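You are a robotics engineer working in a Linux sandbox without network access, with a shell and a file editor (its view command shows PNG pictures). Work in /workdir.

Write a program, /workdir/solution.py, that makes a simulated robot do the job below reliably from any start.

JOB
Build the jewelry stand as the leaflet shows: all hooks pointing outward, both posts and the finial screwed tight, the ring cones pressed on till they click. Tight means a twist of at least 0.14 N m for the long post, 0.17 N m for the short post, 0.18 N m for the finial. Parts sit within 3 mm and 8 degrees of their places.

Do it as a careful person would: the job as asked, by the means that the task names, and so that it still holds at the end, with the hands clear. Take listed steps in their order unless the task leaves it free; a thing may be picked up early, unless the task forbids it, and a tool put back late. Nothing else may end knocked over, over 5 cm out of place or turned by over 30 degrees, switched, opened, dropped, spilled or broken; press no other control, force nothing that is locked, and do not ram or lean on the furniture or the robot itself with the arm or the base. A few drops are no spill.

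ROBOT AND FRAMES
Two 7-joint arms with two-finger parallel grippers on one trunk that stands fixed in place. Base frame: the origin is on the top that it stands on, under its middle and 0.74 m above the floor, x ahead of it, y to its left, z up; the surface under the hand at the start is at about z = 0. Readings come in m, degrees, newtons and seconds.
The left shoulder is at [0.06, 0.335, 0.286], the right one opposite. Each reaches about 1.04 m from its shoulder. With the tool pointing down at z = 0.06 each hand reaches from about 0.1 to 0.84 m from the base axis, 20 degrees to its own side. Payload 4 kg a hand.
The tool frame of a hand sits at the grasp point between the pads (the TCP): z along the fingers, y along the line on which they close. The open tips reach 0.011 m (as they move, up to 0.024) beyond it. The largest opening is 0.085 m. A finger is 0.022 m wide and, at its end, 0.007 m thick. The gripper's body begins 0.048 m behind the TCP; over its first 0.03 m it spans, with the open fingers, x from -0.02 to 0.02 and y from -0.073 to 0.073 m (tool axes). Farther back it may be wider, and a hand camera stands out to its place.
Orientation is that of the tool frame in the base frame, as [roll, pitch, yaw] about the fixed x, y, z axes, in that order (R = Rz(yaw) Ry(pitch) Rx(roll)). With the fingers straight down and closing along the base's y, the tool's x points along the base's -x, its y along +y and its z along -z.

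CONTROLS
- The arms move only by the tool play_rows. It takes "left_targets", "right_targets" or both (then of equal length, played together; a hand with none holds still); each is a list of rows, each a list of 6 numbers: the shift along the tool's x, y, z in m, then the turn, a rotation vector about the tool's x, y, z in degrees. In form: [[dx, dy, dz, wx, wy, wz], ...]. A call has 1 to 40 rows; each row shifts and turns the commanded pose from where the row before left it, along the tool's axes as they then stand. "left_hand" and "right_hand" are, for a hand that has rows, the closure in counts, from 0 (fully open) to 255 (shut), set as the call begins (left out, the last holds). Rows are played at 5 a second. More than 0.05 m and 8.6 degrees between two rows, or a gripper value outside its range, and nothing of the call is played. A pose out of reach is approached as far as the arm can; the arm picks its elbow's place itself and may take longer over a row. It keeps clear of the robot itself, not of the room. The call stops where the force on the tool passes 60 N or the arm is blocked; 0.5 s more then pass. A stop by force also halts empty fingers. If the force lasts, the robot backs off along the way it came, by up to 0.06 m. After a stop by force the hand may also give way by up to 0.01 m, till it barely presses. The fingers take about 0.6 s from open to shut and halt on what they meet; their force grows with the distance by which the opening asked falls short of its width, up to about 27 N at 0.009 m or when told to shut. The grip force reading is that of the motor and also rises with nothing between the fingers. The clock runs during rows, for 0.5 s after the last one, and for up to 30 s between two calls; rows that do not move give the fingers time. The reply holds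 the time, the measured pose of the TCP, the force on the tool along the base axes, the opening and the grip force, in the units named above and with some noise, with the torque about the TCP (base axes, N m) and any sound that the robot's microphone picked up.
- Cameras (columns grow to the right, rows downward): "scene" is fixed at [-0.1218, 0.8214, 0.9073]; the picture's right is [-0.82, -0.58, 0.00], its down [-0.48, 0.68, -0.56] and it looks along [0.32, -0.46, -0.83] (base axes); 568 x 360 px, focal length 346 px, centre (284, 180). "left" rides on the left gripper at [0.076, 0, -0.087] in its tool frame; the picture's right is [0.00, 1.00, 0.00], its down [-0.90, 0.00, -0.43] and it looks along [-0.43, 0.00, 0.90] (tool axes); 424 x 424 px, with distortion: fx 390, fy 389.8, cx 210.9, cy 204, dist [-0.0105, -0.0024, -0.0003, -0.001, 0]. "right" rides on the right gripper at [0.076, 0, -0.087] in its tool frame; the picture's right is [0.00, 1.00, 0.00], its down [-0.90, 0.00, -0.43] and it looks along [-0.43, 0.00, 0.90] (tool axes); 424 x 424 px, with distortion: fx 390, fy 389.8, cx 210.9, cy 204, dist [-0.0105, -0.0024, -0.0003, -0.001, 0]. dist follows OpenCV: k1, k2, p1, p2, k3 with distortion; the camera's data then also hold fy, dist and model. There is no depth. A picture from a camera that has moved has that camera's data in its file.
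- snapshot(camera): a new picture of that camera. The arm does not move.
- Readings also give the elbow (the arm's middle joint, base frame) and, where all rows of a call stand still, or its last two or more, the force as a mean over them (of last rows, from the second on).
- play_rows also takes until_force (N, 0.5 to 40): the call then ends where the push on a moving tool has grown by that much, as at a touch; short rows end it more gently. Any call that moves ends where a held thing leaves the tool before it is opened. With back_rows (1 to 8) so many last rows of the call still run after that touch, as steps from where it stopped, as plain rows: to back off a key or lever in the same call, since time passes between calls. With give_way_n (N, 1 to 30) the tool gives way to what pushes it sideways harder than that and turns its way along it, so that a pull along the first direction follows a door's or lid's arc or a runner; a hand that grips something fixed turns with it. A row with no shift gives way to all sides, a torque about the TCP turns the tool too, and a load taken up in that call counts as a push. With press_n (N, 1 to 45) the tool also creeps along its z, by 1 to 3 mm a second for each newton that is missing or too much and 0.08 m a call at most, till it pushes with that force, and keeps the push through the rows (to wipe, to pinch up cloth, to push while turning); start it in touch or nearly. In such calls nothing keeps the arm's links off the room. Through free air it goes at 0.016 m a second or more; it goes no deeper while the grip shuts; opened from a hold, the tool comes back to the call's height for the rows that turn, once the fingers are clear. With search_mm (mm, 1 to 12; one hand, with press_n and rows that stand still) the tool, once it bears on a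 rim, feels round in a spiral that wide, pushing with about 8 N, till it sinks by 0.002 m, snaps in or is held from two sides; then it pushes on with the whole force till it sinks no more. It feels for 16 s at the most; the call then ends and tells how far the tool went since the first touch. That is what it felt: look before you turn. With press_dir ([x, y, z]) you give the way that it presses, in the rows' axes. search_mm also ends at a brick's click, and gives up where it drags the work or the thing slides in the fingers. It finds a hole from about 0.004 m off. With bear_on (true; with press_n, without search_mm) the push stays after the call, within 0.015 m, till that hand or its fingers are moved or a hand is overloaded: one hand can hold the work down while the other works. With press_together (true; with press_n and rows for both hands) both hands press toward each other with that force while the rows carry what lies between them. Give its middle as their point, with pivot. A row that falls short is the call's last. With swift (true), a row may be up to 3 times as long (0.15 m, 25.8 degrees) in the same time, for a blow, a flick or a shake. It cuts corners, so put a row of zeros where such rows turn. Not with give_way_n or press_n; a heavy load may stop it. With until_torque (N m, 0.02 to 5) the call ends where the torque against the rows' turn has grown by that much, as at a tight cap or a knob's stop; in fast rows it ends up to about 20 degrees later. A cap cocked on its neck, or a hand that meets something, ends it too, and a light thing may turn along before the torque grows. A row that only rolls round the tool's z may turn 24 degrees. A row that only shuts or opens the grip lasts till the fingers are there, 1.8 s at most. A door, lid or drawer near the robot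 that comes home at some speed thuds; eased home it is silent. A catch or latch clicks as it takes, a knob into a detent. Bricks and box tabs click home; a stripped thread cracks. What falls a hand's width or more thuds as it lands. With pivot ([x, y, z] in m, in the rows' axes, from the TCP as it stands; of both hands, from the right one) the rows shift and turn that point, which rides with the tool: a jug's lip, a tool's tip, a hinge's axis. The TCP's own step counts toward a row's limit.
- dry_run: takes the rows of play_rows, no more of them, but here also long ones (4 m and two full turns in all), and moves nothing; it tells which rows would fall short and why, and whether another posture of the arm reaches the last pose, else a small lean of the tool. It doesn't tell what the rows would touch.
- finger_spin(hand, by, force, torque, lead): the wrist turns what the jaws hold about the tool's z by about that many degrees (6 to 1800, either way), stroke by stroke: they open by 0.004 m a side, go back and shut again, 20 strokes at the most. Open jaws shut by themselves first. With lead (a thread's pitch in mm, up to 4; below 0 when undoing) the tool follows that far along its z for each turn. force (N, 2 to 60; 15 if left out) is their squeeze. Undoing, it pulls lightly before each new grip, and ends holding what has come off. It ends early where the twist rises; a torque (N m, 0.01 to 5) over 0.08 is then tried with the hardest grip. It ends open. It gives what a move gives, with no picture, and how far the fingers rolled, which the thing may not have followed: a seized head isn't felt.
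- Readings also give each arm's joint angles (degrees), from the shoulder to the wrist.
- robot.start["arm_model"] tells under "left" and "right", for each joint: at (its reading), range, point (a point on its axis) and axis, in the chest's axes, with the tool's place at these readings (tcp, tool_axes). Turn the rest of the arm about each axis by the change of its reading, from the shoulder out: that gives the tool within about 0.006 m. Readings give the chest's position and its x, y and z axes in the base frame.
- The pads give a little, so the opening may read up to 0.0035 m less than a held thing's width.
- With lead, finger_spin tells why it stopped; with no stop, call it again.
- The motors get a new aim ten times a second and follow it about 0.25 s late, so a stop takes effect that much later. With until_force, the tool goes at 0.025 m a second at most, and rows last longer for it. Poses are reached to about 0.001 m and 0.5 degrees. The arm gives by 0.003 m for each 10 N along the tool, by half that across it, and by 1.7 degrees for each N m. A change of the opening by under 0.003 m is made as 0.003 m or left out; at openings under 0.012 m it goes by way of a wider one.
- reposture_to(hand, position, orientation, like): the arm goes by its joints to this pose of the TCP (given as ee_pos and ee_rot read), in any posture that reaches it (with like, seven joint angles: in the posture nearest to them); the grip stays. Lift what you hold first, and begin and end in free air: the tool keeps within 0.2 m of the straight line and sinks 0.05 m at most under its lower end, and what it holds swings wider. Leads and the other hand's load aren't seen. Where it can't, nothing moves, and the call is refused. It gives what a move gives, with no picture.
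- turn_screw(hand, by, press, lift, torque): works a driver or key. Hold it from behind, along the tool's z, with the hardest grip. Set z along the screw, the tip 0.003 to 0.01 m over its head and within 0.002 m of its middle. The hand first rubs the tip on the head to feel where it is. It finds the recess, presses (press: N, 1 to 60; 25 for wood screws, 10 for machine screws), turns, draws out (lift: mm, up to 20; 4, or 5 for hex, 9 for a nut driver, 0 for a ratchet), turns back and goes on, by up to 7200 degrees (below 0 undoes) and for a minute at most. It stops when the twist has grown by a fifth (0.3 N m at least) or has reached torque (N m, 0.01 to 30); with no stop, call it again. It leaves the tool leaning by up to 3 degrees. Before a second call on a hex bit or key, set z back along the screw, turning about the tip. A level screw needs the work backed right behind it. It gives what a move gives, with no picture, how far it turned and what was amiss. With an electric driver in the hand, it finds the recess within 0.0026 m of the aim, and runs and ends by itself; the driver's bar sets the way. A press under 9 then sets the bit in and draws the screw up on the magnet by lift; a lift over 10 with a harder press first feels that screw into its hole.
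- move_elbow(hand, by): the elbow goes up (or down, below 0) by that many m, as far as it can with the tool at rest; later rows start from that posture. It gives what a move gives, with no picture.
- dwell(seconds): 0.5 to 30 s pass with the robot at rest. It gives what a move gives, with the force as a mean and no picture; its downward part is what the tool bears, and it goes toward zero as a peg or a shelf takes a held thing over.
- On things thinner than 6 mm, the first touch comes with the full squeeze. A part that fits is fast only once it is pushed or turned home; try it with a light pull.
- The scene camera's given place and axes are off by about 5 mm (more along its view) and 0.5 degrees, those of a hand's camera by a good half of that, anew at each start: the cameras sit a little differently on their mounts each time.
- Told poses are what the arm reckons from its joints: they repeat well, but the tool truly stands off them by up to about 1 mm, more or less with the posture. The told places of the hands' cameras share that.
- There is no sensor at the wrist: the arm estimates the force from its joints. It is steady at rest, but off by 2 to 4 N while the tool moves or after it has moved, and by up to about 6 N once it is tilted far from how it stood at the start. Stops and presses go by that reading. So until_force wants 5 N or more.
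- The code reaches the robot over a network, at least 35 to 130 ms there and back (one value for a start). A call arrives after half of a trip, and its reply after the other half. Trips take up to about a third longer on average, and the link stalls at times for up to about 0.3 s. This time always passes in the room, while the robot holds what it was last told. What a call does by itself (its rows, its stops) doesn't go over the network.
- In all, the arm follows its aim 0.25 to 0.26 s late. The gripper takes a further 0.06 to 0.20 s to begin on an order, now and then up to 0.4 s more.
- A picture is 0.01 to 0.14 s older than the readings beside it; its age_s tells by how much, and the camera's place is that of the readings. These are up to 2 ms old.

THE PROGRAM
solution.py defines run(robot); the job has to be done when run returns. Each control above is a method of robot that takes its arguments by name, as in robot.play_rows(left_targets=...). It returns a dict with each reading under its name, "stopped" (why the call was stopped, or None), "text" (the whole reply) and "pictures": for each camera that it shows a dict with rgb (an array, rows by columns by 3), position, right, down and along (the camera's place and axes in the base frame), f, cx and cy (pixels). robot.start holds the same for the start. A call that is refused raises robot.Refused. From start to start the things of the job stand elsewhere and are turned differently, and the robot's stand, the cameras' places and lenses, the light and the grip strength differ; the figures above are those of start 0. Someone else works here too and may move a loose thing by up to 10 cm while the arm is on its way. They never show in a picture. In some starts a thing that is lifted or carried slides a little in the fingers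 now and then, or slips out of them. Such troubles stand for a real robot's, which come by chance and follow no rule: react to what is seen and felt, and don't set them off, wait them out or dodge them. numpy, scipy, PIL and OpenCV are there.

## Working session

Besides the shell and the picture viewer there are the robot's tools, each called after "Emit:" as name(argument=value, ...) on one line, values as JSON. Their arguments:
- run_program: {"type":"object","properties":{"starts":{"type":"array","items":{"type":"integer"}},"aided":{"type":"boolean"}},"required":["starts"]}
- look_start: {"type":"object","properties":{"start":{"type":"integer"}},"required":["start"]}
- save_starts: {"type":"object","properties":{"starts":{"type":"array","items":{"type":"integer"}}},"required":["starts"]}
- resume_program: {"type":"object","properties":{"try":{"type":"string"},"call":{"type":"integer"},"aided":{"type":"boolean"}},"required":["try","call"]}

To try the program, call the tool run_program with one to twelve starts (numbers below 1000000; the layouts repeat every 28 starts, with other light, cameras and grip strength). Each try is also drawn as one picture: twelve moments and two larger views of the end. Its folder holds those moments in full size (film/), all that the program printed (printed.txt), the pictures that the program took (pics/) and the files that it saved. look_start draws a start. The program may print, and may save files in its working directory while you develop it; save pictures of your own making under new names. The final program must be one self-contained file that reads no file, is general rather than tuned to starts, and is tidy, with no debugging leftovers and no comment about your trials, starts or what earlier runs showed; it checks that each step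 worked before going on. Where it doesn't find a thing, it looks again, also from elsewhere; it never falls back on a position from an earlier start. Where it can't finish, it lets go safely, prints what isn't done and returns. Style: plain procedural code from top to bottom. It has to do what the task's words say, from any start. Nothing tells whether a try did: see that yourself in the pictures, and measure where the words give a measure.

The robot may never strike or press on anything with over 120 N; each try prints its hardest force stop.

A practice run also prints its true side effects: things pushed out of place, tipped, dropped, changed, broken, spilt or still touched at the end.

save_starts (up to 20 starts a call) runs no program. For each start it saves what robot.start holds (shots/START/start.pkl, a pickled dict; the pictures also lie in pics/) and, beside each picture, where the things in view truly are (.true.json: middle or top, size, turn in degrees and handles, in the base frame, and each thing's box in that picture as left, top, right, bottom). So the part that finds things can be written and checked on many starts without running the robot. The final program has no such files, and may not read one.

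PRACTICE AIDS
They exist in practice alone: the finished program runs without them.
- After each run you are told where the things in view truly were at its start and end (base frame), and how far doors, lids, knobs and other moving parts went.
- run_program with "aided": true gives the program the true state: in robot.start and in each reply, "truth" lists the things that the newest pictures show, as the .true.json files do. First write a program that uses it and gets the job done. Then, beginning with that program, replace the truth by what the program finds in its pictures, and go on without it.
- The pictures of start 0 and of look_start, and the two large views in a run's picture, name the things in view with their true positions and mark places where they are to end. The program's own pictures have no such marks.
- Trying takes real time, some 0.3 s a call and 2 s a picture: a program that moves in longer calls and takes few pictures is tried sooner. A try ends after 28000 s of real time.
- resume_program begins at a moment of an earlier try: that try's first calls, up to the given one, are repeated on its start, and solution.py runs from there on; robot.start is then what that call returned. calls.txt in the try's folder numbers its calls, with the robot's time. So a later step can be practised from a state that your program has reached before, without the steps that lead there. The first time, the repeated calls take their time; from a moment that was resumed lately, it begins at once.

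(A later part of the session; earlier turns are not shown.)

```bash
cd /workdir && ls && wc -l src/*.py && cat src/a_base.py src/b_shapes.py
```

```text
__pycache__
b.sh
base0.py
build.sh
devvis.py
dv.py
e1.py
e2.py
e3.py
e4.py
e5.py
e6.py
e7.py
lg.sh
mont.py
pics
pv.py
runs
shots
sm.sh
solution.py
src
src_025
src_026
start0
sub.py
t1.py
t10.py
t11.py
t12.py
t13.py
t14.py
t15.py
t16.py
t17.py
t18.py
t19.py
t2.py
t20.py
t21.py
t22.py
t23.py
t24.py
t25.py
t26.py
t27.py
t28.py
t29.py
t3.py
t30.py
t31.py
t4.py
t40.py
t41.py
t42.py
t43.py
t44.py
t45.py
t4b.py
t5.py
t6.py
t7.py
t8.py
t9.py
tmp
tr.py
truth.py
tt.py
    52 src/DEV.py
    62 src/DEVOLD_motion.py
    27 src/T_a.py
    20 src/T_b.py
    17 src/T_survey.py
    93 src/a_base.py
   129 src/b_shapes.py
   212 src/c_pictures.py
   132 src/d_room.py
   193 src/e_motion.py
   176 src/f_finding.py
   170 src/g_survey.py
   230 src/h_grasps.py
   235 src/i_handling.py
   392 src/j_building.py
    48 src/k_run.py
  2188 total
from itertools import islice

import cv2
import numpy as np
from scipy.spatial import ConvexHull, cKDTree
from scipy.spatial.transform import Rotation

HANDS = ("left", "right")
OTHER = {"left": "right", "right": "left"}
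SHOULDER = {"left": np.array([0.06, 0.33, 0.286]), "right": np.array([0.06, -0.33, 0.286])}
JOINT_SIGN = {"left": np.array([-1, 1, 1, 1, 1, 1, 1]), "right": np.array([1, 1, -1, 1, -1, 1, -1])}
UPPER_ARM, FOREARM, WRIST_TO_TCP = 0.4208, 0.3144, 0.3095
OPEN = 0.0853
STILL = [0.0] * 6

state = {}


# ---------------------------------------------------------------- poses

def shift(x=0.0, y=0.0, z=0.0):
    pose = np.eye(4)
    pose[:3, 3] = x, y, z
    return pose


def turn(axis, degrees):
    i, j = {"x": (1, 2), "y": (2, 0), "z": (0, 1)}[axis]
    cos, sin = np.cos(np.radians(degrees)), np.sin(np.radians(degrees))
    pose = np.eye(4)
    pose[i, i], pose[i, j], pose[j, i], pose[j, j] = cos, -sin, sin, cos
    return pose


def make_pose(position, axes):
    pose = np.eye(4)
    pose[:3, :3], pose[:3, 3] = axes, position
    return pose


def inverse(pose):
    return make_pose(-pose[:3, :3].T @ pose[:3, 3], pose[:3, :3].T)


def apply(pose, points):
    return np.asarray(points) @ pose[:3, :3].T + pose[:3, 3]


def twist_pose(twist):
    return make_pose(twist[:3], Rotation.from_rotvec(twist[3:]).as_matrix())


def gap(a, b):
    """Distance in metres and angle in degrees between two poses."""
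    cos = (np.trace(a[:3, :3].T @ b[:3, :3]) - 1) / 2
    return np.linalg.norm(a[:3, 3] - b[:3, 3]), np.degrees(np.arccos(np.clip(cos, -1, 1)))


def heading(vector):
    return np.degrees(np.arctan2(vector[1], vector[0]))


def wrap(degrees, period=360):
    return (degrees + period / 2) % period - period / 2


# ---------------------------------------------------------------- arm kinematics

def arm_chain(hand, joints):
    """Elbow, wrist and tool pose for joint angles that are all counted about +z and +y."""
    upper = shift(*SHOULDER[hand]) @ turn("z", joints[0]) @ turn("y", joints[1]) @ shift(z=UPPER_ARM)
    lower = upper @ turn("z", joints[2]) @ turn("y", joints[3]) @ shift(z=FOREARM)
    tool = lower @ turn("z", joints[4]) @ turn("y", joints[5]) @ turn("z", joints[6] + 180) @ shift(z=WRIST_TO_TCP)
    return upper[:3, 3], lower[:3, 3], tool


def solve_arm(hand, tools, room=6):
    """For each of many tool poses, the two elbow-up postures; NaN where out of reach or too near the wrist's limits."""
    reach = tools[:, :3, 3] - WRIST_TO_TCP * tools[:, :3, 2] - SHOULDER[hand]
    span = np.linalg.norm(reach, axis=1)
    bend = np.arccos(np.clip((span ** 2 - UPPER_ARM ** 2 - FOREARM ** 2) / (2 * UPPER_ARM * FOREARM), -1, 1))
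    rise = np.arccos(np.clip((span ** 2 + UPPER_ARM ** 2 - FOREARM ** 2) / (2 * UPPER_ARM * span), -1, 1))
    swing, lean = np.arctan2(reach[:, 1], reach[:, 0]), np.arccos(reach[:, 2] / span) - rise
    wrist = Rotation.from_euler("ZY", np.c_[swing, lean + bend]).as_matrix().transpose(0, 2, 1) @ tools[:, :3, :3]
    first = np.degrees(np.c_[swing, lean, 0 * lean, bend, np.arctan2(wrist[:, 1, 2], wrist[:, 0, 2]),
                             np.arccos(wrist[:, 2, 2].clip(-1, 1)), np.arctan2(-wrist[:, 2, 1], wrist[:, 2, 0])])
    both = np.stack([first, wrap(first * [1, 1, 1, 1, 1, -1, 1] + [0, 0, 0, 0, 180, 0, 180])], 1)
    usable = (np.abs(both[..., 4:]) < np.array([175, 117, 175]) - room).all(2) & (np.abs(span - 0.4895) < 0.2375)[:, None]
    return np.where(usable[..., None], both, np.nan)


def postures(hand, tool, room=10):
    return sorted([joints for joints in solve_arm(hand, tool[None], room)[0] if np.isfinite(joints[0])], key=lambda joints: abs(joints[4]))


# ---------------------------------------------------------------- shapes, as lists of convex solids given in millimetres

def block(x0, x1, y0, y1, z0, z1):
    return np.array([[x, y, z] for x in (x0, x1) for y in (y0, y1) for z in (z0, z1)]) / 1000


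def lathe(*profile, at=(0, 0), sides=20):
    """A round solid from pairs of height and radius."""
    angles = np.arange(sides) * 2 * np.pi / sides
    return np.array([[at[0] + r * np.cos(a), at[1] + r * np.sin(a), z] for z, r in profile for a in angles]) / 1000


def wire(start, end, radius):
    run, rise = end[0] - start[0], end[1] - start[1]
    along = shift(start[0] / 1000, 0, start[1] / 1000) @ turn("y", heading([rise, run]))
    return apply(along, lathe((0, radius), (np.hypot(run, rise), radius), sides=8))


def hook(bend):
    body = np.vstack([block(-7, 7, -6, 6, 1, 17), block(-6, 6, -7, 7, 1, 17), block(-6, 6, -6, 6, 0, 18)])
    knob = lathe((19.2, 0.9), (20.6, 2.05), (23.6, 2.05), (25, 0.9), at=(bend + 6.8, 0), sides=8)
    path = [(7, 9.65), (bend - 2.4, 6.3), (bend + 1.3, 8.6), (bend + 6.8, 22.1)]
    return [body, block(-3.3, 3.3, -3.3, 3.3, -11.7, 0), *[wire(start, end, 1.25) for start, end in zip(path, path[1:])], knob]


HOOK_BLOCK = block(-6.7, 6.7, -6.7, 6.7, 0.3, 17.7)


def hub(ways):
    arm = [block(12, 33, -2.8, 2.8, 2.5, 8.7), block(32.65, 47.35, -7.35, 7.35, 0, 13)]
    return [lathe((0, 13), (26, 13))] + [apply(turn("z", 360 * i / ways), solid) for i in range(ways) for solid in arm]


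def post(length):
    return [lathe((0, 12.5), (length, 12.5)), lathe((length, 3.88), (length + 38, 3.88))]


def mirror():
    rim = [np.vstack([apply(turn("y", a), block(29.5, 32, -4, 4, 0, 0)) for a in (angle, angle + 15)]) + [0, 0, 0.05]
           for angle in range(0, 360, 15)]
    return rim + [block(-17, 17, -3, 3, 14, 20)]


SLAB_TOP = 0.018
PEGS = [(125, 0), (90, 40), (90, -40)]
RING, SLOT = (-108, -28), (-100, 46)
SHAPE = {
    "slab": [block(-150, 150, -70, 70, 0, 17.5)],
    "mirror": mirror(),
    "dish": [lathe((0, 21.6), (8, 24.4), (26, 27.3), sides=32)],
    "cone": [lathe((0, 12), (15.5, 12), (54, 3.8), (57.6, 2.5))],
    "long post": post(70),
    "short post": post(40),
    "finial": [lathe((0, 13.3), (16, 13.3)), lathe((16, 9.9), (19.8, 6)), lathe((19.8, 6), (25.8, 9.9), (30.2, 8.3), (38.3, 1.7))],
    "six-way hub": hub(6),
    "four-way hub": hub(4),
    "long hook": hook(50),
    "short hook": hook(30),
}
FITTINGS = [lathe((18, 3.7), (30, 3.7)), lathe((18, 27), (24, 27), at=RING, sides=32),
            block(SLOT[0] - 20.5, SLOT[0] + 20.5, SLOT[1] - 7, SLOT[1] + 7, 18, 32),
            *[lathe((18, 2.75), (25, 2.75), at=peg, sides=12) for peg in PEGS]]
LEAFLET = [np.array([[x, y, z] for x, z in ((0, 0), (152, 260), (162, 260), (192, 0)) for y in (-216, 216)]) / 1000]
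COUNT = dict.fromkeys(SHAPE, 1) | {"cone": 3, "long hook": 6, "short hook": 4}
COLOUR = dict.fromkeys(SHAPE, "metal") | {"slab": "marble", "dish": "teal", "cone": "pink"}
MIDDLE = {kind: SHAPE[kind][0].mean(0) for kind in SHAPE} | {"mirror": np.array([0, 0, 0.05])}
HOOKS = ("long hook", "short hook")
ROUND = ("dish", "cone", "long post", "short post", "finial")
PERIOD = dict.fromkeys(SHAPE, 360) | {"slab": 180, "mirror": 180, "six-way hub": 60, "four-way hub": 90}
LEAST_AREA = dict.fromkeys(SHAPE, 250) | {"slab": 15000, "dish": 700, "six-way hub": 1000, "four-way hub": 800, "long hook": 130, "short hook": 130}


def resting(kind, attitude=np.eye(4)):
    """The pose in which a part with this attitude lies on the table, with its main body over the origin."""
    solids = [apply(attitude, solid) for solid in SHAPE[kind]]
    middle = apply(attitude, MIDDLE[kind])
    return shift(-middle[0], -middle[1], -np.vstack(solids)[:, 2].min()) @ attitude


RESTS = {kind: [resting(kind)] for kind in SHAPE}
for name, tilt in (("cone", 101), ("long post", 90), ("short post", 90), ("finial", 90)):
    RESTS[name].append(resting(name, turn("y", tilt)))
for name, tilt, upside_down in (("long hook", 20, 173.6), ("short hook", 32, 170.7)):
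    RESTS[name] = [resting(name, attitude) for attitude in (turn("x", 90), turn("x", -90), turn("y", tilt), turn("y", upside_down))]
RESTS["mirror"] = [np.eye(4), resting("mirror", turn("x", 90))]


def placed(solids, pose):
    return [apply(pose, solid) for solid in solids]


def skin(solids, spacing):
    """Points all over the surface of some solids."""
    points = []
    for solid in solids:
        for a, b, c in solid[ConvexHull(solid, qhull_options="QJ").simplices]:
            steps = np.linspace(0, 1, int(max(np.linalg.norm([b - a, c - a, c - b], axis=1)) / spacing) + 2)
            u, v = np.meshgrid(steps, steps)
            inside = u + v < 1.0001
            points.append(a + np.outer(u[inside], b - a) + np.outer(v[inside], c - a))
    points = np.vstack(points)
    return points[np.unique(np.round(points / spacing), axis=0, return_index=True)[1]]


SKIN = {kind: skin(SHAPE[kind], 0.003) for kind in SHAPE if kind != "slab"}
SKIN["slab"] = np.vstack([skin(SHAPE["slab"], 0.008), skin(FITTINGS, 0.004)])


def tip_reach(width):
    """How far the finger tips reach beyond the TCP at an opening."""
    return np.sqrt(0.0575 ** 2 - (width / 2 - 0.0056) ** 2) - 0.0337


def pads(width):
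    half, tip = 500 * width + 0.1, 1000 * tip_reach(width)
    edge = [(5.75 + 5.3 * np.cos(a), tip - 5.3 + 5.3 * np.sin(a)) for a in np.radians([0, 22, 45, 68, 90])] + [(11.05, tip - 37)]
    return [np.array([[sx * x, sy * y, z] for x, z in edge for sx in (1, -1) for y in (half, half + 6.45)]) / 1000 for sy in (1, -1)]


def finger_links(width):
    half, tip = 500 * width, 1000 * tip_reach(width)
    return [solid * [1, side, 1] for side in (1, -1)
            for solid in (block(-8, 8, half + 5, half + 13, tip - 40, tip - 7), block(-14, 14, half + 2, half + 29, tip - 70, tip - 38))]


HAND_BODY = [block(-20, 20, -74, 74, -105, -48), block(-38, 38, -38, 38, -140, -85), block(20, 100, -18, 18, -125, -86),
             block(-57, -20, -25, 25, -128, -86), block(-46, 81, -46, 46, -178, -136), block(-46, 46, -46, 46, -350, -178)]
```

```bash
cd /workdir && cat src/c_pictures.py src/d_room.py
```

```text
# ---------------------------------------------------------------- pictures

def ramp(values, low, high):
    return np.clip((values - low) / (high - low), 0, 1).astype(np.float32)


def disc(radius):
    return cv2.getStructuringElement(cv2.MORPH_ELLIPSE, (2 * int(radius) + 1,) * 2)


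def tidy(mask, radius):
    """A mask without its specks and thin streaks."""
    return cv2.morphologyEx(mask.astype(np.uint8), cv2.MORPH_OPEN, disc(max(1, radius)))


def table_tint(camera, tint, light):
    """The table's tint and brightness in this camera: those of the greenest large area seen lately."""
    smooth = cv2.blur(tint, (9, 9))
    green = -smooth.sum(2) / 2
    level = np.percentile(green[(light > 25) & (np.abs(smooth[..., 0] - smooth[..., 1]) < 0.2)], 92)
    chosen = (np.abs(green - level) < 0.04) & (np.abs(smooth[..., 0] - smooth[..., 1]) < 0.2)
    if (level > 0.11 and chosen.mean() > 0.15) or camera not in state["table tint"]:
        middle = np.median(smooth[chosen], 0) if level > 0.11 else np.array([-0.2, -0.17])
        chosen = np.linalg.norm(smooth - middle, axis=2) < 0.06
        state["table tint"][camera] = (np.median(smooth[chosen], 0), np.median(light[chosen])) if chosen.any() else (middle, 100)
    return state["table tint"][camera]


def told_eye(picture):
    return make_pose(picture["position"], Rotation.from_matrix(np.array([picture["right"], picture["down"], picture["along"]]).T).as_matrix())


def make_view(camera, picture, width=None):
    """A straightened picture with its camera and, for each colour of the job, every pixel's share of it."""
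    lens = np.array([[picture["f"], 0, picture["cx"]], [0, picture.get("fy", picture["f"]), picture["cy"]], [0, 0, 1]])
    rgb = cv2.undistort(np.array(picture["rgb"], np.uint8), lens, np.array(picture.get("dist", np.zeros(5)))).astype(np.float32)
    soft = cv2.GaussianBlur(rgb, (0, 0), 0.7) + 3
    tint = np.log(soft[..., [0, 2]] / soft[..., 1:2])
    middle, level = table_tint(camera, tint, soft[..., 1])
    red, blue, light = tint[..., 0] - middle[0], tint[..., 1] - middle[1], soft[..., 1] / level
    view = {"camera": camera, "rgb": rgb, "lens": lens, "told": told_eye(picture), "width": width, "light": light, "oddities": [],
            "shades": np.log(rgb + 0.25 * level),
            "table": ramp(np.hypot(red, blue), 0.14, 0.07),
            "brass": ramp(blue, -0.1, -0.4) * ramp(-blue - 0.8 * red, -0.06, 0.08),
            "wood": ramp(red, 0.22, 0.32) * ramp(blue, 0.0, -0.08) * ramp(-blue - 0.8 * red, 0.08, -0.04),
            "pink": ramp(red, 0.24, 0.4) * ramp(blue, -0.05, 0.05),
            "teal": ramp(red, -0.06, -0.22),
            "marble": ramp(red, 0.04, 0.14) * ramp(blue, -0.16, -0.04) * ramp(red, 0.42, 0.32),
            "finger": ramp(red, 0.04, 0.16) * ramp(blue, -0.3, -0.1) * ramp(light, 1.7, 1.3)}
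    size = 0.001 * lens[0, 0] / view["told"][2, 3]
    pale = tidy(sum(view[colour] for colour in ("table", "wood", "brass", "pink", "teal")) < 0.5, 2 * size)
    view["pale"] = tidy(cv2.morphologyEx(tidy(pale, 6 * size), cv2.MORPH_CLOSE, disc(7 * size)), 22 * size)
    view["pale"] = cv2.dilate(view["pale"], disc(11 * size)) & pale | view["pale"]
    others = view["pale"] | tidy(view["wood"] > 0.5, 3 * size) | tidy(view["pink"] + view["teal"] > 0.5, 2 * size)
    view["silver"] = ramp(np.hypot(np.maximum(red, 0), blue), 0.06, 0.17) * (1 - cv2.dilate(others, disc(3)))
    aim_view(view)
    return view


def aim_view(view):
    """Sets a view's camera from the calibration and marks the pixels that the fingers leave free."""
    camera = view["camera"]
    view["eye"] = view["told"] @ state["mount error"].get(camera, np.eye(4))
    view["free"] = np.ones(view["rgb"].shape[:2], np.uint8)
    if view["width"] is not None:
        view["tool"] = view["told"] @ inverse(state["mount"][camera])
        fingers = silhouette(view, placed(pads(view["width"]) + finger_links(view["width"]), view["tool"]))
        view["free"] = 1 - cv2.dilate(fingers, disc(3 if camera in state["mount error"] else 20))
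    view["slab"] = silhouette(view, placed(SHAPE["slab"], state["slab"]["pose"]) if state["slab"] else [])
    view["metal"] = np.maximum(view["brass"], view["silver"] * (1 - cv2.dilate(view["slab"], disc(4))))


def project(view, points):
    local = (points - view["eye"][:3, 3]) @ view["eye"][:3, :3]
    return local[:, :2] / np.maximum(local[:, 2:], 0.01) * np.diag(view["lens"])[:2] + view["lens"][:2, 2]


def back_project(view, pixels, height):
    """Where the rays through some pixels meet a level plane."""
    pixels = np.atleast_2d(pixels)
    rays = np.c_[(pixels - view["lens"][:2, 2]) / np.diag(view["lens"])[:2], np.ones(len(pixels))] @ view["eye"][:3, :3].T
    return view["eye"][:3, 3] + rays * (height - view["eye"][2, 3]) / np.minimum(rays[:, 2:], -0.01)


def paint(outlines, size):
    mask = np.zeros(size, np.uint8)
    for outline in outlines:
        cv2.fillConvexPoly(mask, cv2.convexHull(np.round(outline.clip(-9000, 9000) * 16).astype(np.int32)), 1, shift=4)
    return mask


def silhouette(view, solids):
    return paint([project(view, solid) for solid in solids], view["free"].shape)


def pick_pixels(image, pixels):
    """The values of an image at whole pixels, and zero outside it."""
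    column, row = np.round(pixels).astype(int).T
    inside = (column >= 0) & (column < image.shape[1]) & (row >= 0) & (row < image.shape[0])
    return np.where(inside, image[row.clip(0, image.shape[0] - 1), column.clip(0, image.shape[1] - 1)], 0)


def sample(image, pixels):
    return cv2.remap(image, pixels.astype(np.float32), None, cv2.INTER_LINEAR, borderMode=cv2.BORDER_REPLICATE)


def contour(view, solids, free):
    """Points along the outline that some solids show in a view, with their pixels, outward normals and the share in sight."""
    flats, points, normals = [project(view, solid) for solid in solids], [], []
    for solid, flat in zip(solids, flats):
        first = cv2.convexHull(flat.astype(np.float32), returnPoints=False).ravel()
        second = np.roll(first, -1)
        sides = flat[second] - flat[first]
        lengths = np.linalg.norm(sides, axis=1) + 1e-9
        ends = np.r_[0, np.cumsum(lengths)]
        along = np.linspace(0, ends[-1], int(np.clip(ends[-1] / 2, 4, 400)) + 2)[1:-1]
        side = np.searchsorted(ends, along) - 1
        part = ((along - ends[side]) / lengths[side])[:, None]
        points.append(solid[first[side]] * (1 - part) + solid[second[side]] * part)
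        normals.append(sides[side, ::-1] * [1, -1] / lengths[side, None])
    points, normals = np.vstack(points), np.vstack(normals)
    pixels = project(view, points)
    covered = paint([2 * flat + 0.5 for flat in flats], 2 * np.array(free.shape))
    outer = sum(pick_pixels(covered, 2 * (pixels + step * normals) + 0.5) for step in (1.2, 3)) == 0
    seen = outer & (pick_pixels(free, pixels + 3 * normals) > 0) & (pick_pixels(free, pixels - 2 * normals) > 0)
    return points[seen], pixels[seen], normals[seen], seen.sum() / max(1, outer.sum())


def creases(view, box, free):
    """Points along those edges of a box that show inside its outline, with their pixels and normals."""
    ray = view["eye"][:3, 3] - box
    corner = np.argmin(np.linalg.norm(ray, axis=1))
    edges = np.array([box[corner ^ bit] - box[corner] for bit in (1, 2, 4)])
    facing = -edges @ ray[corner] > 0.2 * np.linalg.norm(edges, axis=1) * np.linalg.norm(ray[corner])
    found = [np.zeros((0, 7))]
    for axis in np.flatnonzero(np.roll(facing, 1) & np.roll(facing, -1)):
        side = np.diff(project(view, box[corner] + np.outer([0, 1], edges[axis])), axis=0)[0]
        points = box[corner] + np.outer(np.linspace(0.1, 0.9, int(np.linalg.norm(side) / 2.5) + 1), edges[axis])
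        found.append(np.c_[points, project(view, points), np.tile(side[::-1] * [1, -1] / (np.linalg.norm(side) + 1e-9), (len(points), 1))])
    found = np.vstack(found)
    return np.split(found[pick_pixels(free, found[:, 3:5]) > 0], [3, 5], axis=1)


def find_sharp_edges(view, pixels, normals, reach):
    """How far along each normal there is a sharp edge of any colour that runs the right way, and whether there is one."""
    steps, tangents = np.arange(-reach - 1.5, reach + 1.51, 0.5), normals[:, None, ::-1] * [1, -1]
    strips = [sample(view["shades"], pixels[:, None] + steps[:, None] * normals[:, None] + side * tangents) for side in (-1.5, 0, 1.5)]
    profile = sum(strips) / 3
    across = np.linalg.norm(profile[:, 4:] - profile[:, :-4], axis=2)
    along = np.linalg.norm(strips[0] - strips[2], axis=2)[:, 2:-2]
    peaks = (across[:, 1:-1] >= np.maximum(across[:, :-2], across[:, 2:])) & (across[:, 1:-1] > np.maximum(along[:, 1:-1], 0.12))
    merit = peaks * np.minimum(across[:, 1:-1], 0.5) * (1 - 0.5 * (steps[3:-3] / reach) ** 2)
    rows, best = np.arange(len(pixels)), merit.argmax(1)
    before, peak, after = [across[rows, best + offset] for offset in range(3)]
    return steps[3:-3][best] + np.clip(0.25 * (after - before) / (2 * peak - before - after + 1e-6), -0.3, 0.3), peaks.any(1)


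def find_edges(view, colour, pixels, normals, reach):
    """How far along each normal the colour ends, and whether it does end there."""
    if colour == "sharp":
        return find_sharp_edges(view, pixels, normals, reach)
    steps = np.arange(-reach - 3, reach + 3.01, 0.5)
    shares = sample(view[colour], pixels[:, None] + steps[:, None] * normals[:, None])
    sums = np.cumsum(np.c_[np.zeros(len(shares)), shares], 1)
    at = np.arange(6, len(steps) - 6)
    drop = (sums[:, at] - sums[:, at - 4] - sums[:, at + 5] + sums[:, at + 1]) / 4
    best = np.argmax(drop * (1 - 0.3 * (steps[at] / reach) ** 2), 1)
    rough, fine = steps[at][best], np.arange(-2.5, 2.51, 0.5)
    colours = sample(view["rgb"], pixels[:, None] + (rough[:, None] + fine)[..., None] * normals[:, None])
    change = colours[:, :3].mean(1) - colours[:, -3:].mean(1)
    slopes = np.maximum(np.einsum("nsc,nc->ns", colours[:, :-2] - colours[:, 2:], change), 0) ** 2 + 1e-9
    return rough + (slopes * fine[1:-1]).sum(1) / slopes.sum(1), drop.max(1) > 0.22


def fit(sights, pose, play, frame=None, reaches=(8, 5, 3, 2)):
    """Moves a pose until the outlines of its solids lie on the edges in the pictures.

    A sight is a view, a colour, solids and a mask of the usable pixels. The play tells how far the pose may be off, in
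    millimetres along and degrees about the axes of the frame (by default level axes at the pose).
    Returns the pose, the share of the outline in sight that matches, and the share that is in sight."""
    frame = shift(*pose[:3, 3]) if frame is None else frame
    play = np.r_[np.array(play[:3]) / 1000, np.radians(play[3:])]
    local, twist = inverse(frame) @ pose, np.zeros(6)
    for reach in (*reaches, 0):
        pose = frame @ twist_pose(twist) @ local
        centre = frame[:3, 3] + frame[:3, :3] @ twist[:3]
        slopes, misses, total, shown = [np.zeros((0, 6))], [np.zeros(0)], 0, []
        for view, colour, solids, free in sights:
            points, pixels, normals, share = contour(view, placed(solids, pose), free)
            if colour == "sharp" and any(solids is SHAPE[kind] for kind in HOOKS):
                points, pixels, normals = map(np.vstack, zip((points, pixels, normals), creases(view, apply(pose, HOOK_BLOCK), free)))
            total += len(points)
            shown.append(share)
            if len(points):
                miss, found = find_edges(view, colour, pixels, normals, reach or 2)
                points, pixels, normals = points[found], pixels[found], normals[found]
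                pull = np.array([((project(view, points + 1e-5 * axis) - pixels) * normals).sum(1) for axis in np.eye(3)]).T / 1e-5
                slopes.append(np.c_[pull @ frame[:3, :3], np.cross(points - centre, pull) @ frame[:3, :3]] * play)
                misses.append(miss[found])
        slopes, misses, step = np.vstack(slopes), np.concatenate(misses), np.zeros(6)
        if not reach:
            return pose, (np.abs(misses) < 1.3).sum() / max(total, 8), max(shown)
        for _ in range(4):
            weights = 1 / (1 + ((misses - slopes @ step) / max(0.5, reach / 4)) ** 2)
            step = np.linalg.solve(slopes.T @ (slopes * weights[:, None]) + 2 * np.eye(6), slopes.T @ (weights * misses) - 2 * twist / play)
        twist = twist + step * play


def best_fit(sights, guesses, *options):
    return max([fit(sights, guess, *options) for guess in guesses], key=lambda result: result[1])


# ---------------------------------------------------------------- the room: table edges, the leaflet and low clutter

def grid(step, *heights):
    return np.stack(np.meshgrid(np.arange(-0.4, 1.1, step), np.arange(-1.2, 1.2, step), heights), -1).reshape(-1, 3)


def balls(points, radius):
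    return np.c_[points, np.full(len(points), radius)]


def column(start, end, radius):
    return balls(np.linspace(start, end, 24), radius)


ROBOT_BODY = np.vstack([balls(skin([lathe((0, 50), (45, 50)), block(-100, 67, -27, 27, 45, 106)], 0.008), 0.004),
                        column((0, 0, 0.1), (-0.25, 0, 0.8), 0.035),
                        *[column(SHOULDER[hand] * [1, 1, 0], SHOULDER[hand], 0.05) for hand in HANDS]])
FEET = cKDTree([(0, 0), SHOULDER["left"][:2], SHOULDER["right"][:2]])
FINE_GRID = grid(0.004, 0.001)


def bare_table(view):
    return tidy((view["table"] > 0.5) & view["free"], 4)


def widen_table(view):
    """Adds what a view shows of the table to its known outline. Past the outline there may be a wall, except behind the robot."""
    shown = back_project(view, np.argwhere(bare_table(view)[::3, ::3])[:, ::-1] * 3.0, 0)[:, :2]
    points = np.vstack([state["table"], shown[np.linalg.norm(shown, axis=1) < 1.5]])
    hull = ConvexHull(points)
    state["table"], state["edges"] = points[hull.vertices], hull.equations
    state["walls"] = hull.equations[hull.equations[:, 0] > -0.6]


def inside(points, edges):
    """How far some points lie inside the nearest of some edges."""
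    return -(points[:, :2] @ edges[:, :2].T + edges[:, 2]).max(1)


def map_leaflet(views):
    """Places the leaflet, as an obstacle, on the large patch of the table that is always hidden by something pale."""
    cells, slab = grid(0.01, 0), state["slab"]["pose"]
    local = np.abs(apply(inverse(slab), cells))
    cells = cells[(inside(cells, state["edges"]) > 0.03) & (local[:, :2] > [0.17, 0.09]).any(1) & (local.max(1) < 0.55)]
    hidden, bare = np.zeros((2, len(cells)), bool)
    for view in views:
        hidden |= pick_pixels(view["free"] & view["pale"], project(view, cells)) > 0
        bare |= pick_pixels(view["free"] & ~cv2.dilate(view["pale"], disc(1)), project(view, cells)) > 0
    cells = cells[hidden & ~bare & (FEET.query(cells[:, :2])[0] > 0.14)]
    crowd = cKDTree(cells).query_ball_point(cells, 0.12, return_length=True)
    if len(cells) == 0 or crowd.max() < 150:
        return
    core = cells[crowd > 0.8 * crowd.max()].mean(0)
    cells, options = cells[np.linalg.norm(cells - core, axis=1) < 0.28], []
    for yaw in heading(core - slab[:3, 3]) + np.arange(-50, 50):
        local = apply(turn("z", -yaw), cells)
        front = np.percentile(local[:, 0], 1.5)
        foot = local[local[:, 0] < front + 0.03, 1]
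        options.append((len(foot), turn("z", yaw) @ shift(front, np.median(foot))))
    pose = max(options, key=lambda option: option[0])[1]
    pose = fit([(view, "marble", LEAFLET, view["free"]) for view in views], pose, (10, 10, 0.1, 0.1, 0.1, 3), reaches=(16, 10, 5))[0]
    state["leaflet"] = apply(pose, skin(LEAFLET, 0.012))


def map_clutter(view):
    """Notes where a view shows something low on the table that is not a known part, such as a rack."""
    known = silhouette(view, [solid for thing in state["things"] for solid in placed(SHAPE[thing["kind"]], thing["pose"])])
    coloured = (sum(view[colour] for colour in ("wood", "metal", "pink", "teal")) > 0.5) & ~cv2.dilate(known, disc(5))
    stray = tidy(coloured, 2) | tidy(view["wood"] > 0.5, 3)
    near = np.flatnonzero(np.abs(FINE_GRID[:, :2] - view["eye"][:2, 3]).max(1) < 0.45)
    near = near[inside(FINE_GRID[near], state["edges"]) > 0.02]
    low, high = project(view, FINE_GRID[near]), project(view, FINE_GRID[near] + [0, 0, 0.013])
    usable = view["free"] & ~view["pale"] & (stray | ~known)
    shown = (pick_pixels(usable, low) > 0) & (pick_pixels(usable, high) > 0)
    state["clutter"][near[shown]] = (pick_pixels(stray, low) & pick_pixels(stray, high))[shown]


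def obstacles(without=None):
    """Everything to keep clear of but the arms, as points with a radius."""
    clutter = FINE_GRID[state["clutter"]]
    groups = [balls(state["leaflet"], 0.006), balls(clutter + [0, 0, 0.008], 0.002), balls(clutter + [0, 0, 0.016], 0.002)]
    groups += [balls(apply(thing["pose"], SKIN[thing["kind"]]), 0.0005) for thing in state["things"]
               if thing is not without and thing is not state["held"]]
    return np.vstack([ROBOT_BODY, *groups])


def with_other_arm(points, hand, joints=None):
    """Adds the other arm to some obstacles: in a given posture, or else parked."""
    other = OTHER[hand]
    elbow, wrist, tool = arm_chain(other, state["rest"][other] if joints is None else joints)
    return np.vstack([points, column(SHOULDER[other], elbow, 0.055), column(elbow, wrist, 0.055), column(wrist, tool[:3, 3], 0.1)])


def hand_shape(width, load=()):
    """The hand at an opening, with the solids that it holds: corners, boxes and the margins that they need."""
    solids = pads(width) + finger_links(width) + HAND_BODY + list(load)
    margins = np.array([0.0] * 2 + [0.001] * 4 + [0.004] * len(HAND_BODY) + [0.0] * len(load))
    low, high = np.array([solid.min(0) for solid in solids]), np.array([solid.max(0) for solid in solids])
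    return {"corners": np.vstack(solids), "corner margins": np.repeat(margins, [len(solid) for solid in solids]),
            "middles": (low + high) / 2, "halves": (high - low) / 2, "margins": margins}


def floor_room(tools, shape):
    """The room that a hand has above the table, counted five times over as the table's height is well known."""
    heights = tools[..., 2, :3] @ shape["corners"].T + tools[..., 2, 3:]
    return 5 * (heights - shape["corner margins"] - 0.001).min(-1)


def clearance(tool, shape, points, links=()):
    """The room in metres, up to 0.03, that a hand and some points on its arm have at a pose."""
    corners = apply(tool, shape["corners"])
    room = min(0.03, floor_room(tool, shape), inside(corners, state["walls"]).min())
    high = points[points[:, 2] > 0.1]
    for link in links:
        room = min(room, (np.linalg.norm(high[:, :3] - link, axis=1) - high[:, 3]).min() - 0.05, inside(link[None], state["walls"])[0] - 0.05)
    points = points[points[:, 2] + points[:, 3] > corners[:, 2].min() - 0.03]
    points = points[np.abs(points[:, 0] - tool[0, 3]) < 0.45]
    local = (points[:, :3] - tool[:3, 3]) @ tool[:3, :3]
    near = (np.abs(local[:, 0]) < 0.13 + points[:, 3]) & (np.abs(local[:, 1]) < 0.11 + points[:, 3]) & (local[:, 2] < 0.15)
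    local, radii = local[near].T.copy(), points[near, 3]
    for middle, half, margin in zip(shape["middles"], shape["halves"], shape["margins"]):
        beyond = np.abs(local - middle[:, None]) - half[:, None]
        distances = np.sqrt((np.maximum(beyond, 0) ** 2).sum(0)) + np.minimum(beyond.max(0), 0)
        room = min(room, (distances - radii).min(initial=1) - margin)
    return room


def posture_clearance(hand, joints, shape, points):
    elbow, wrist, tool = arm_chain(hand, joints)
    return clearance(tool, shape, points, (elbow, (elbow + wrist) / 2, (elbow + 3 * wrist) / 4))
```

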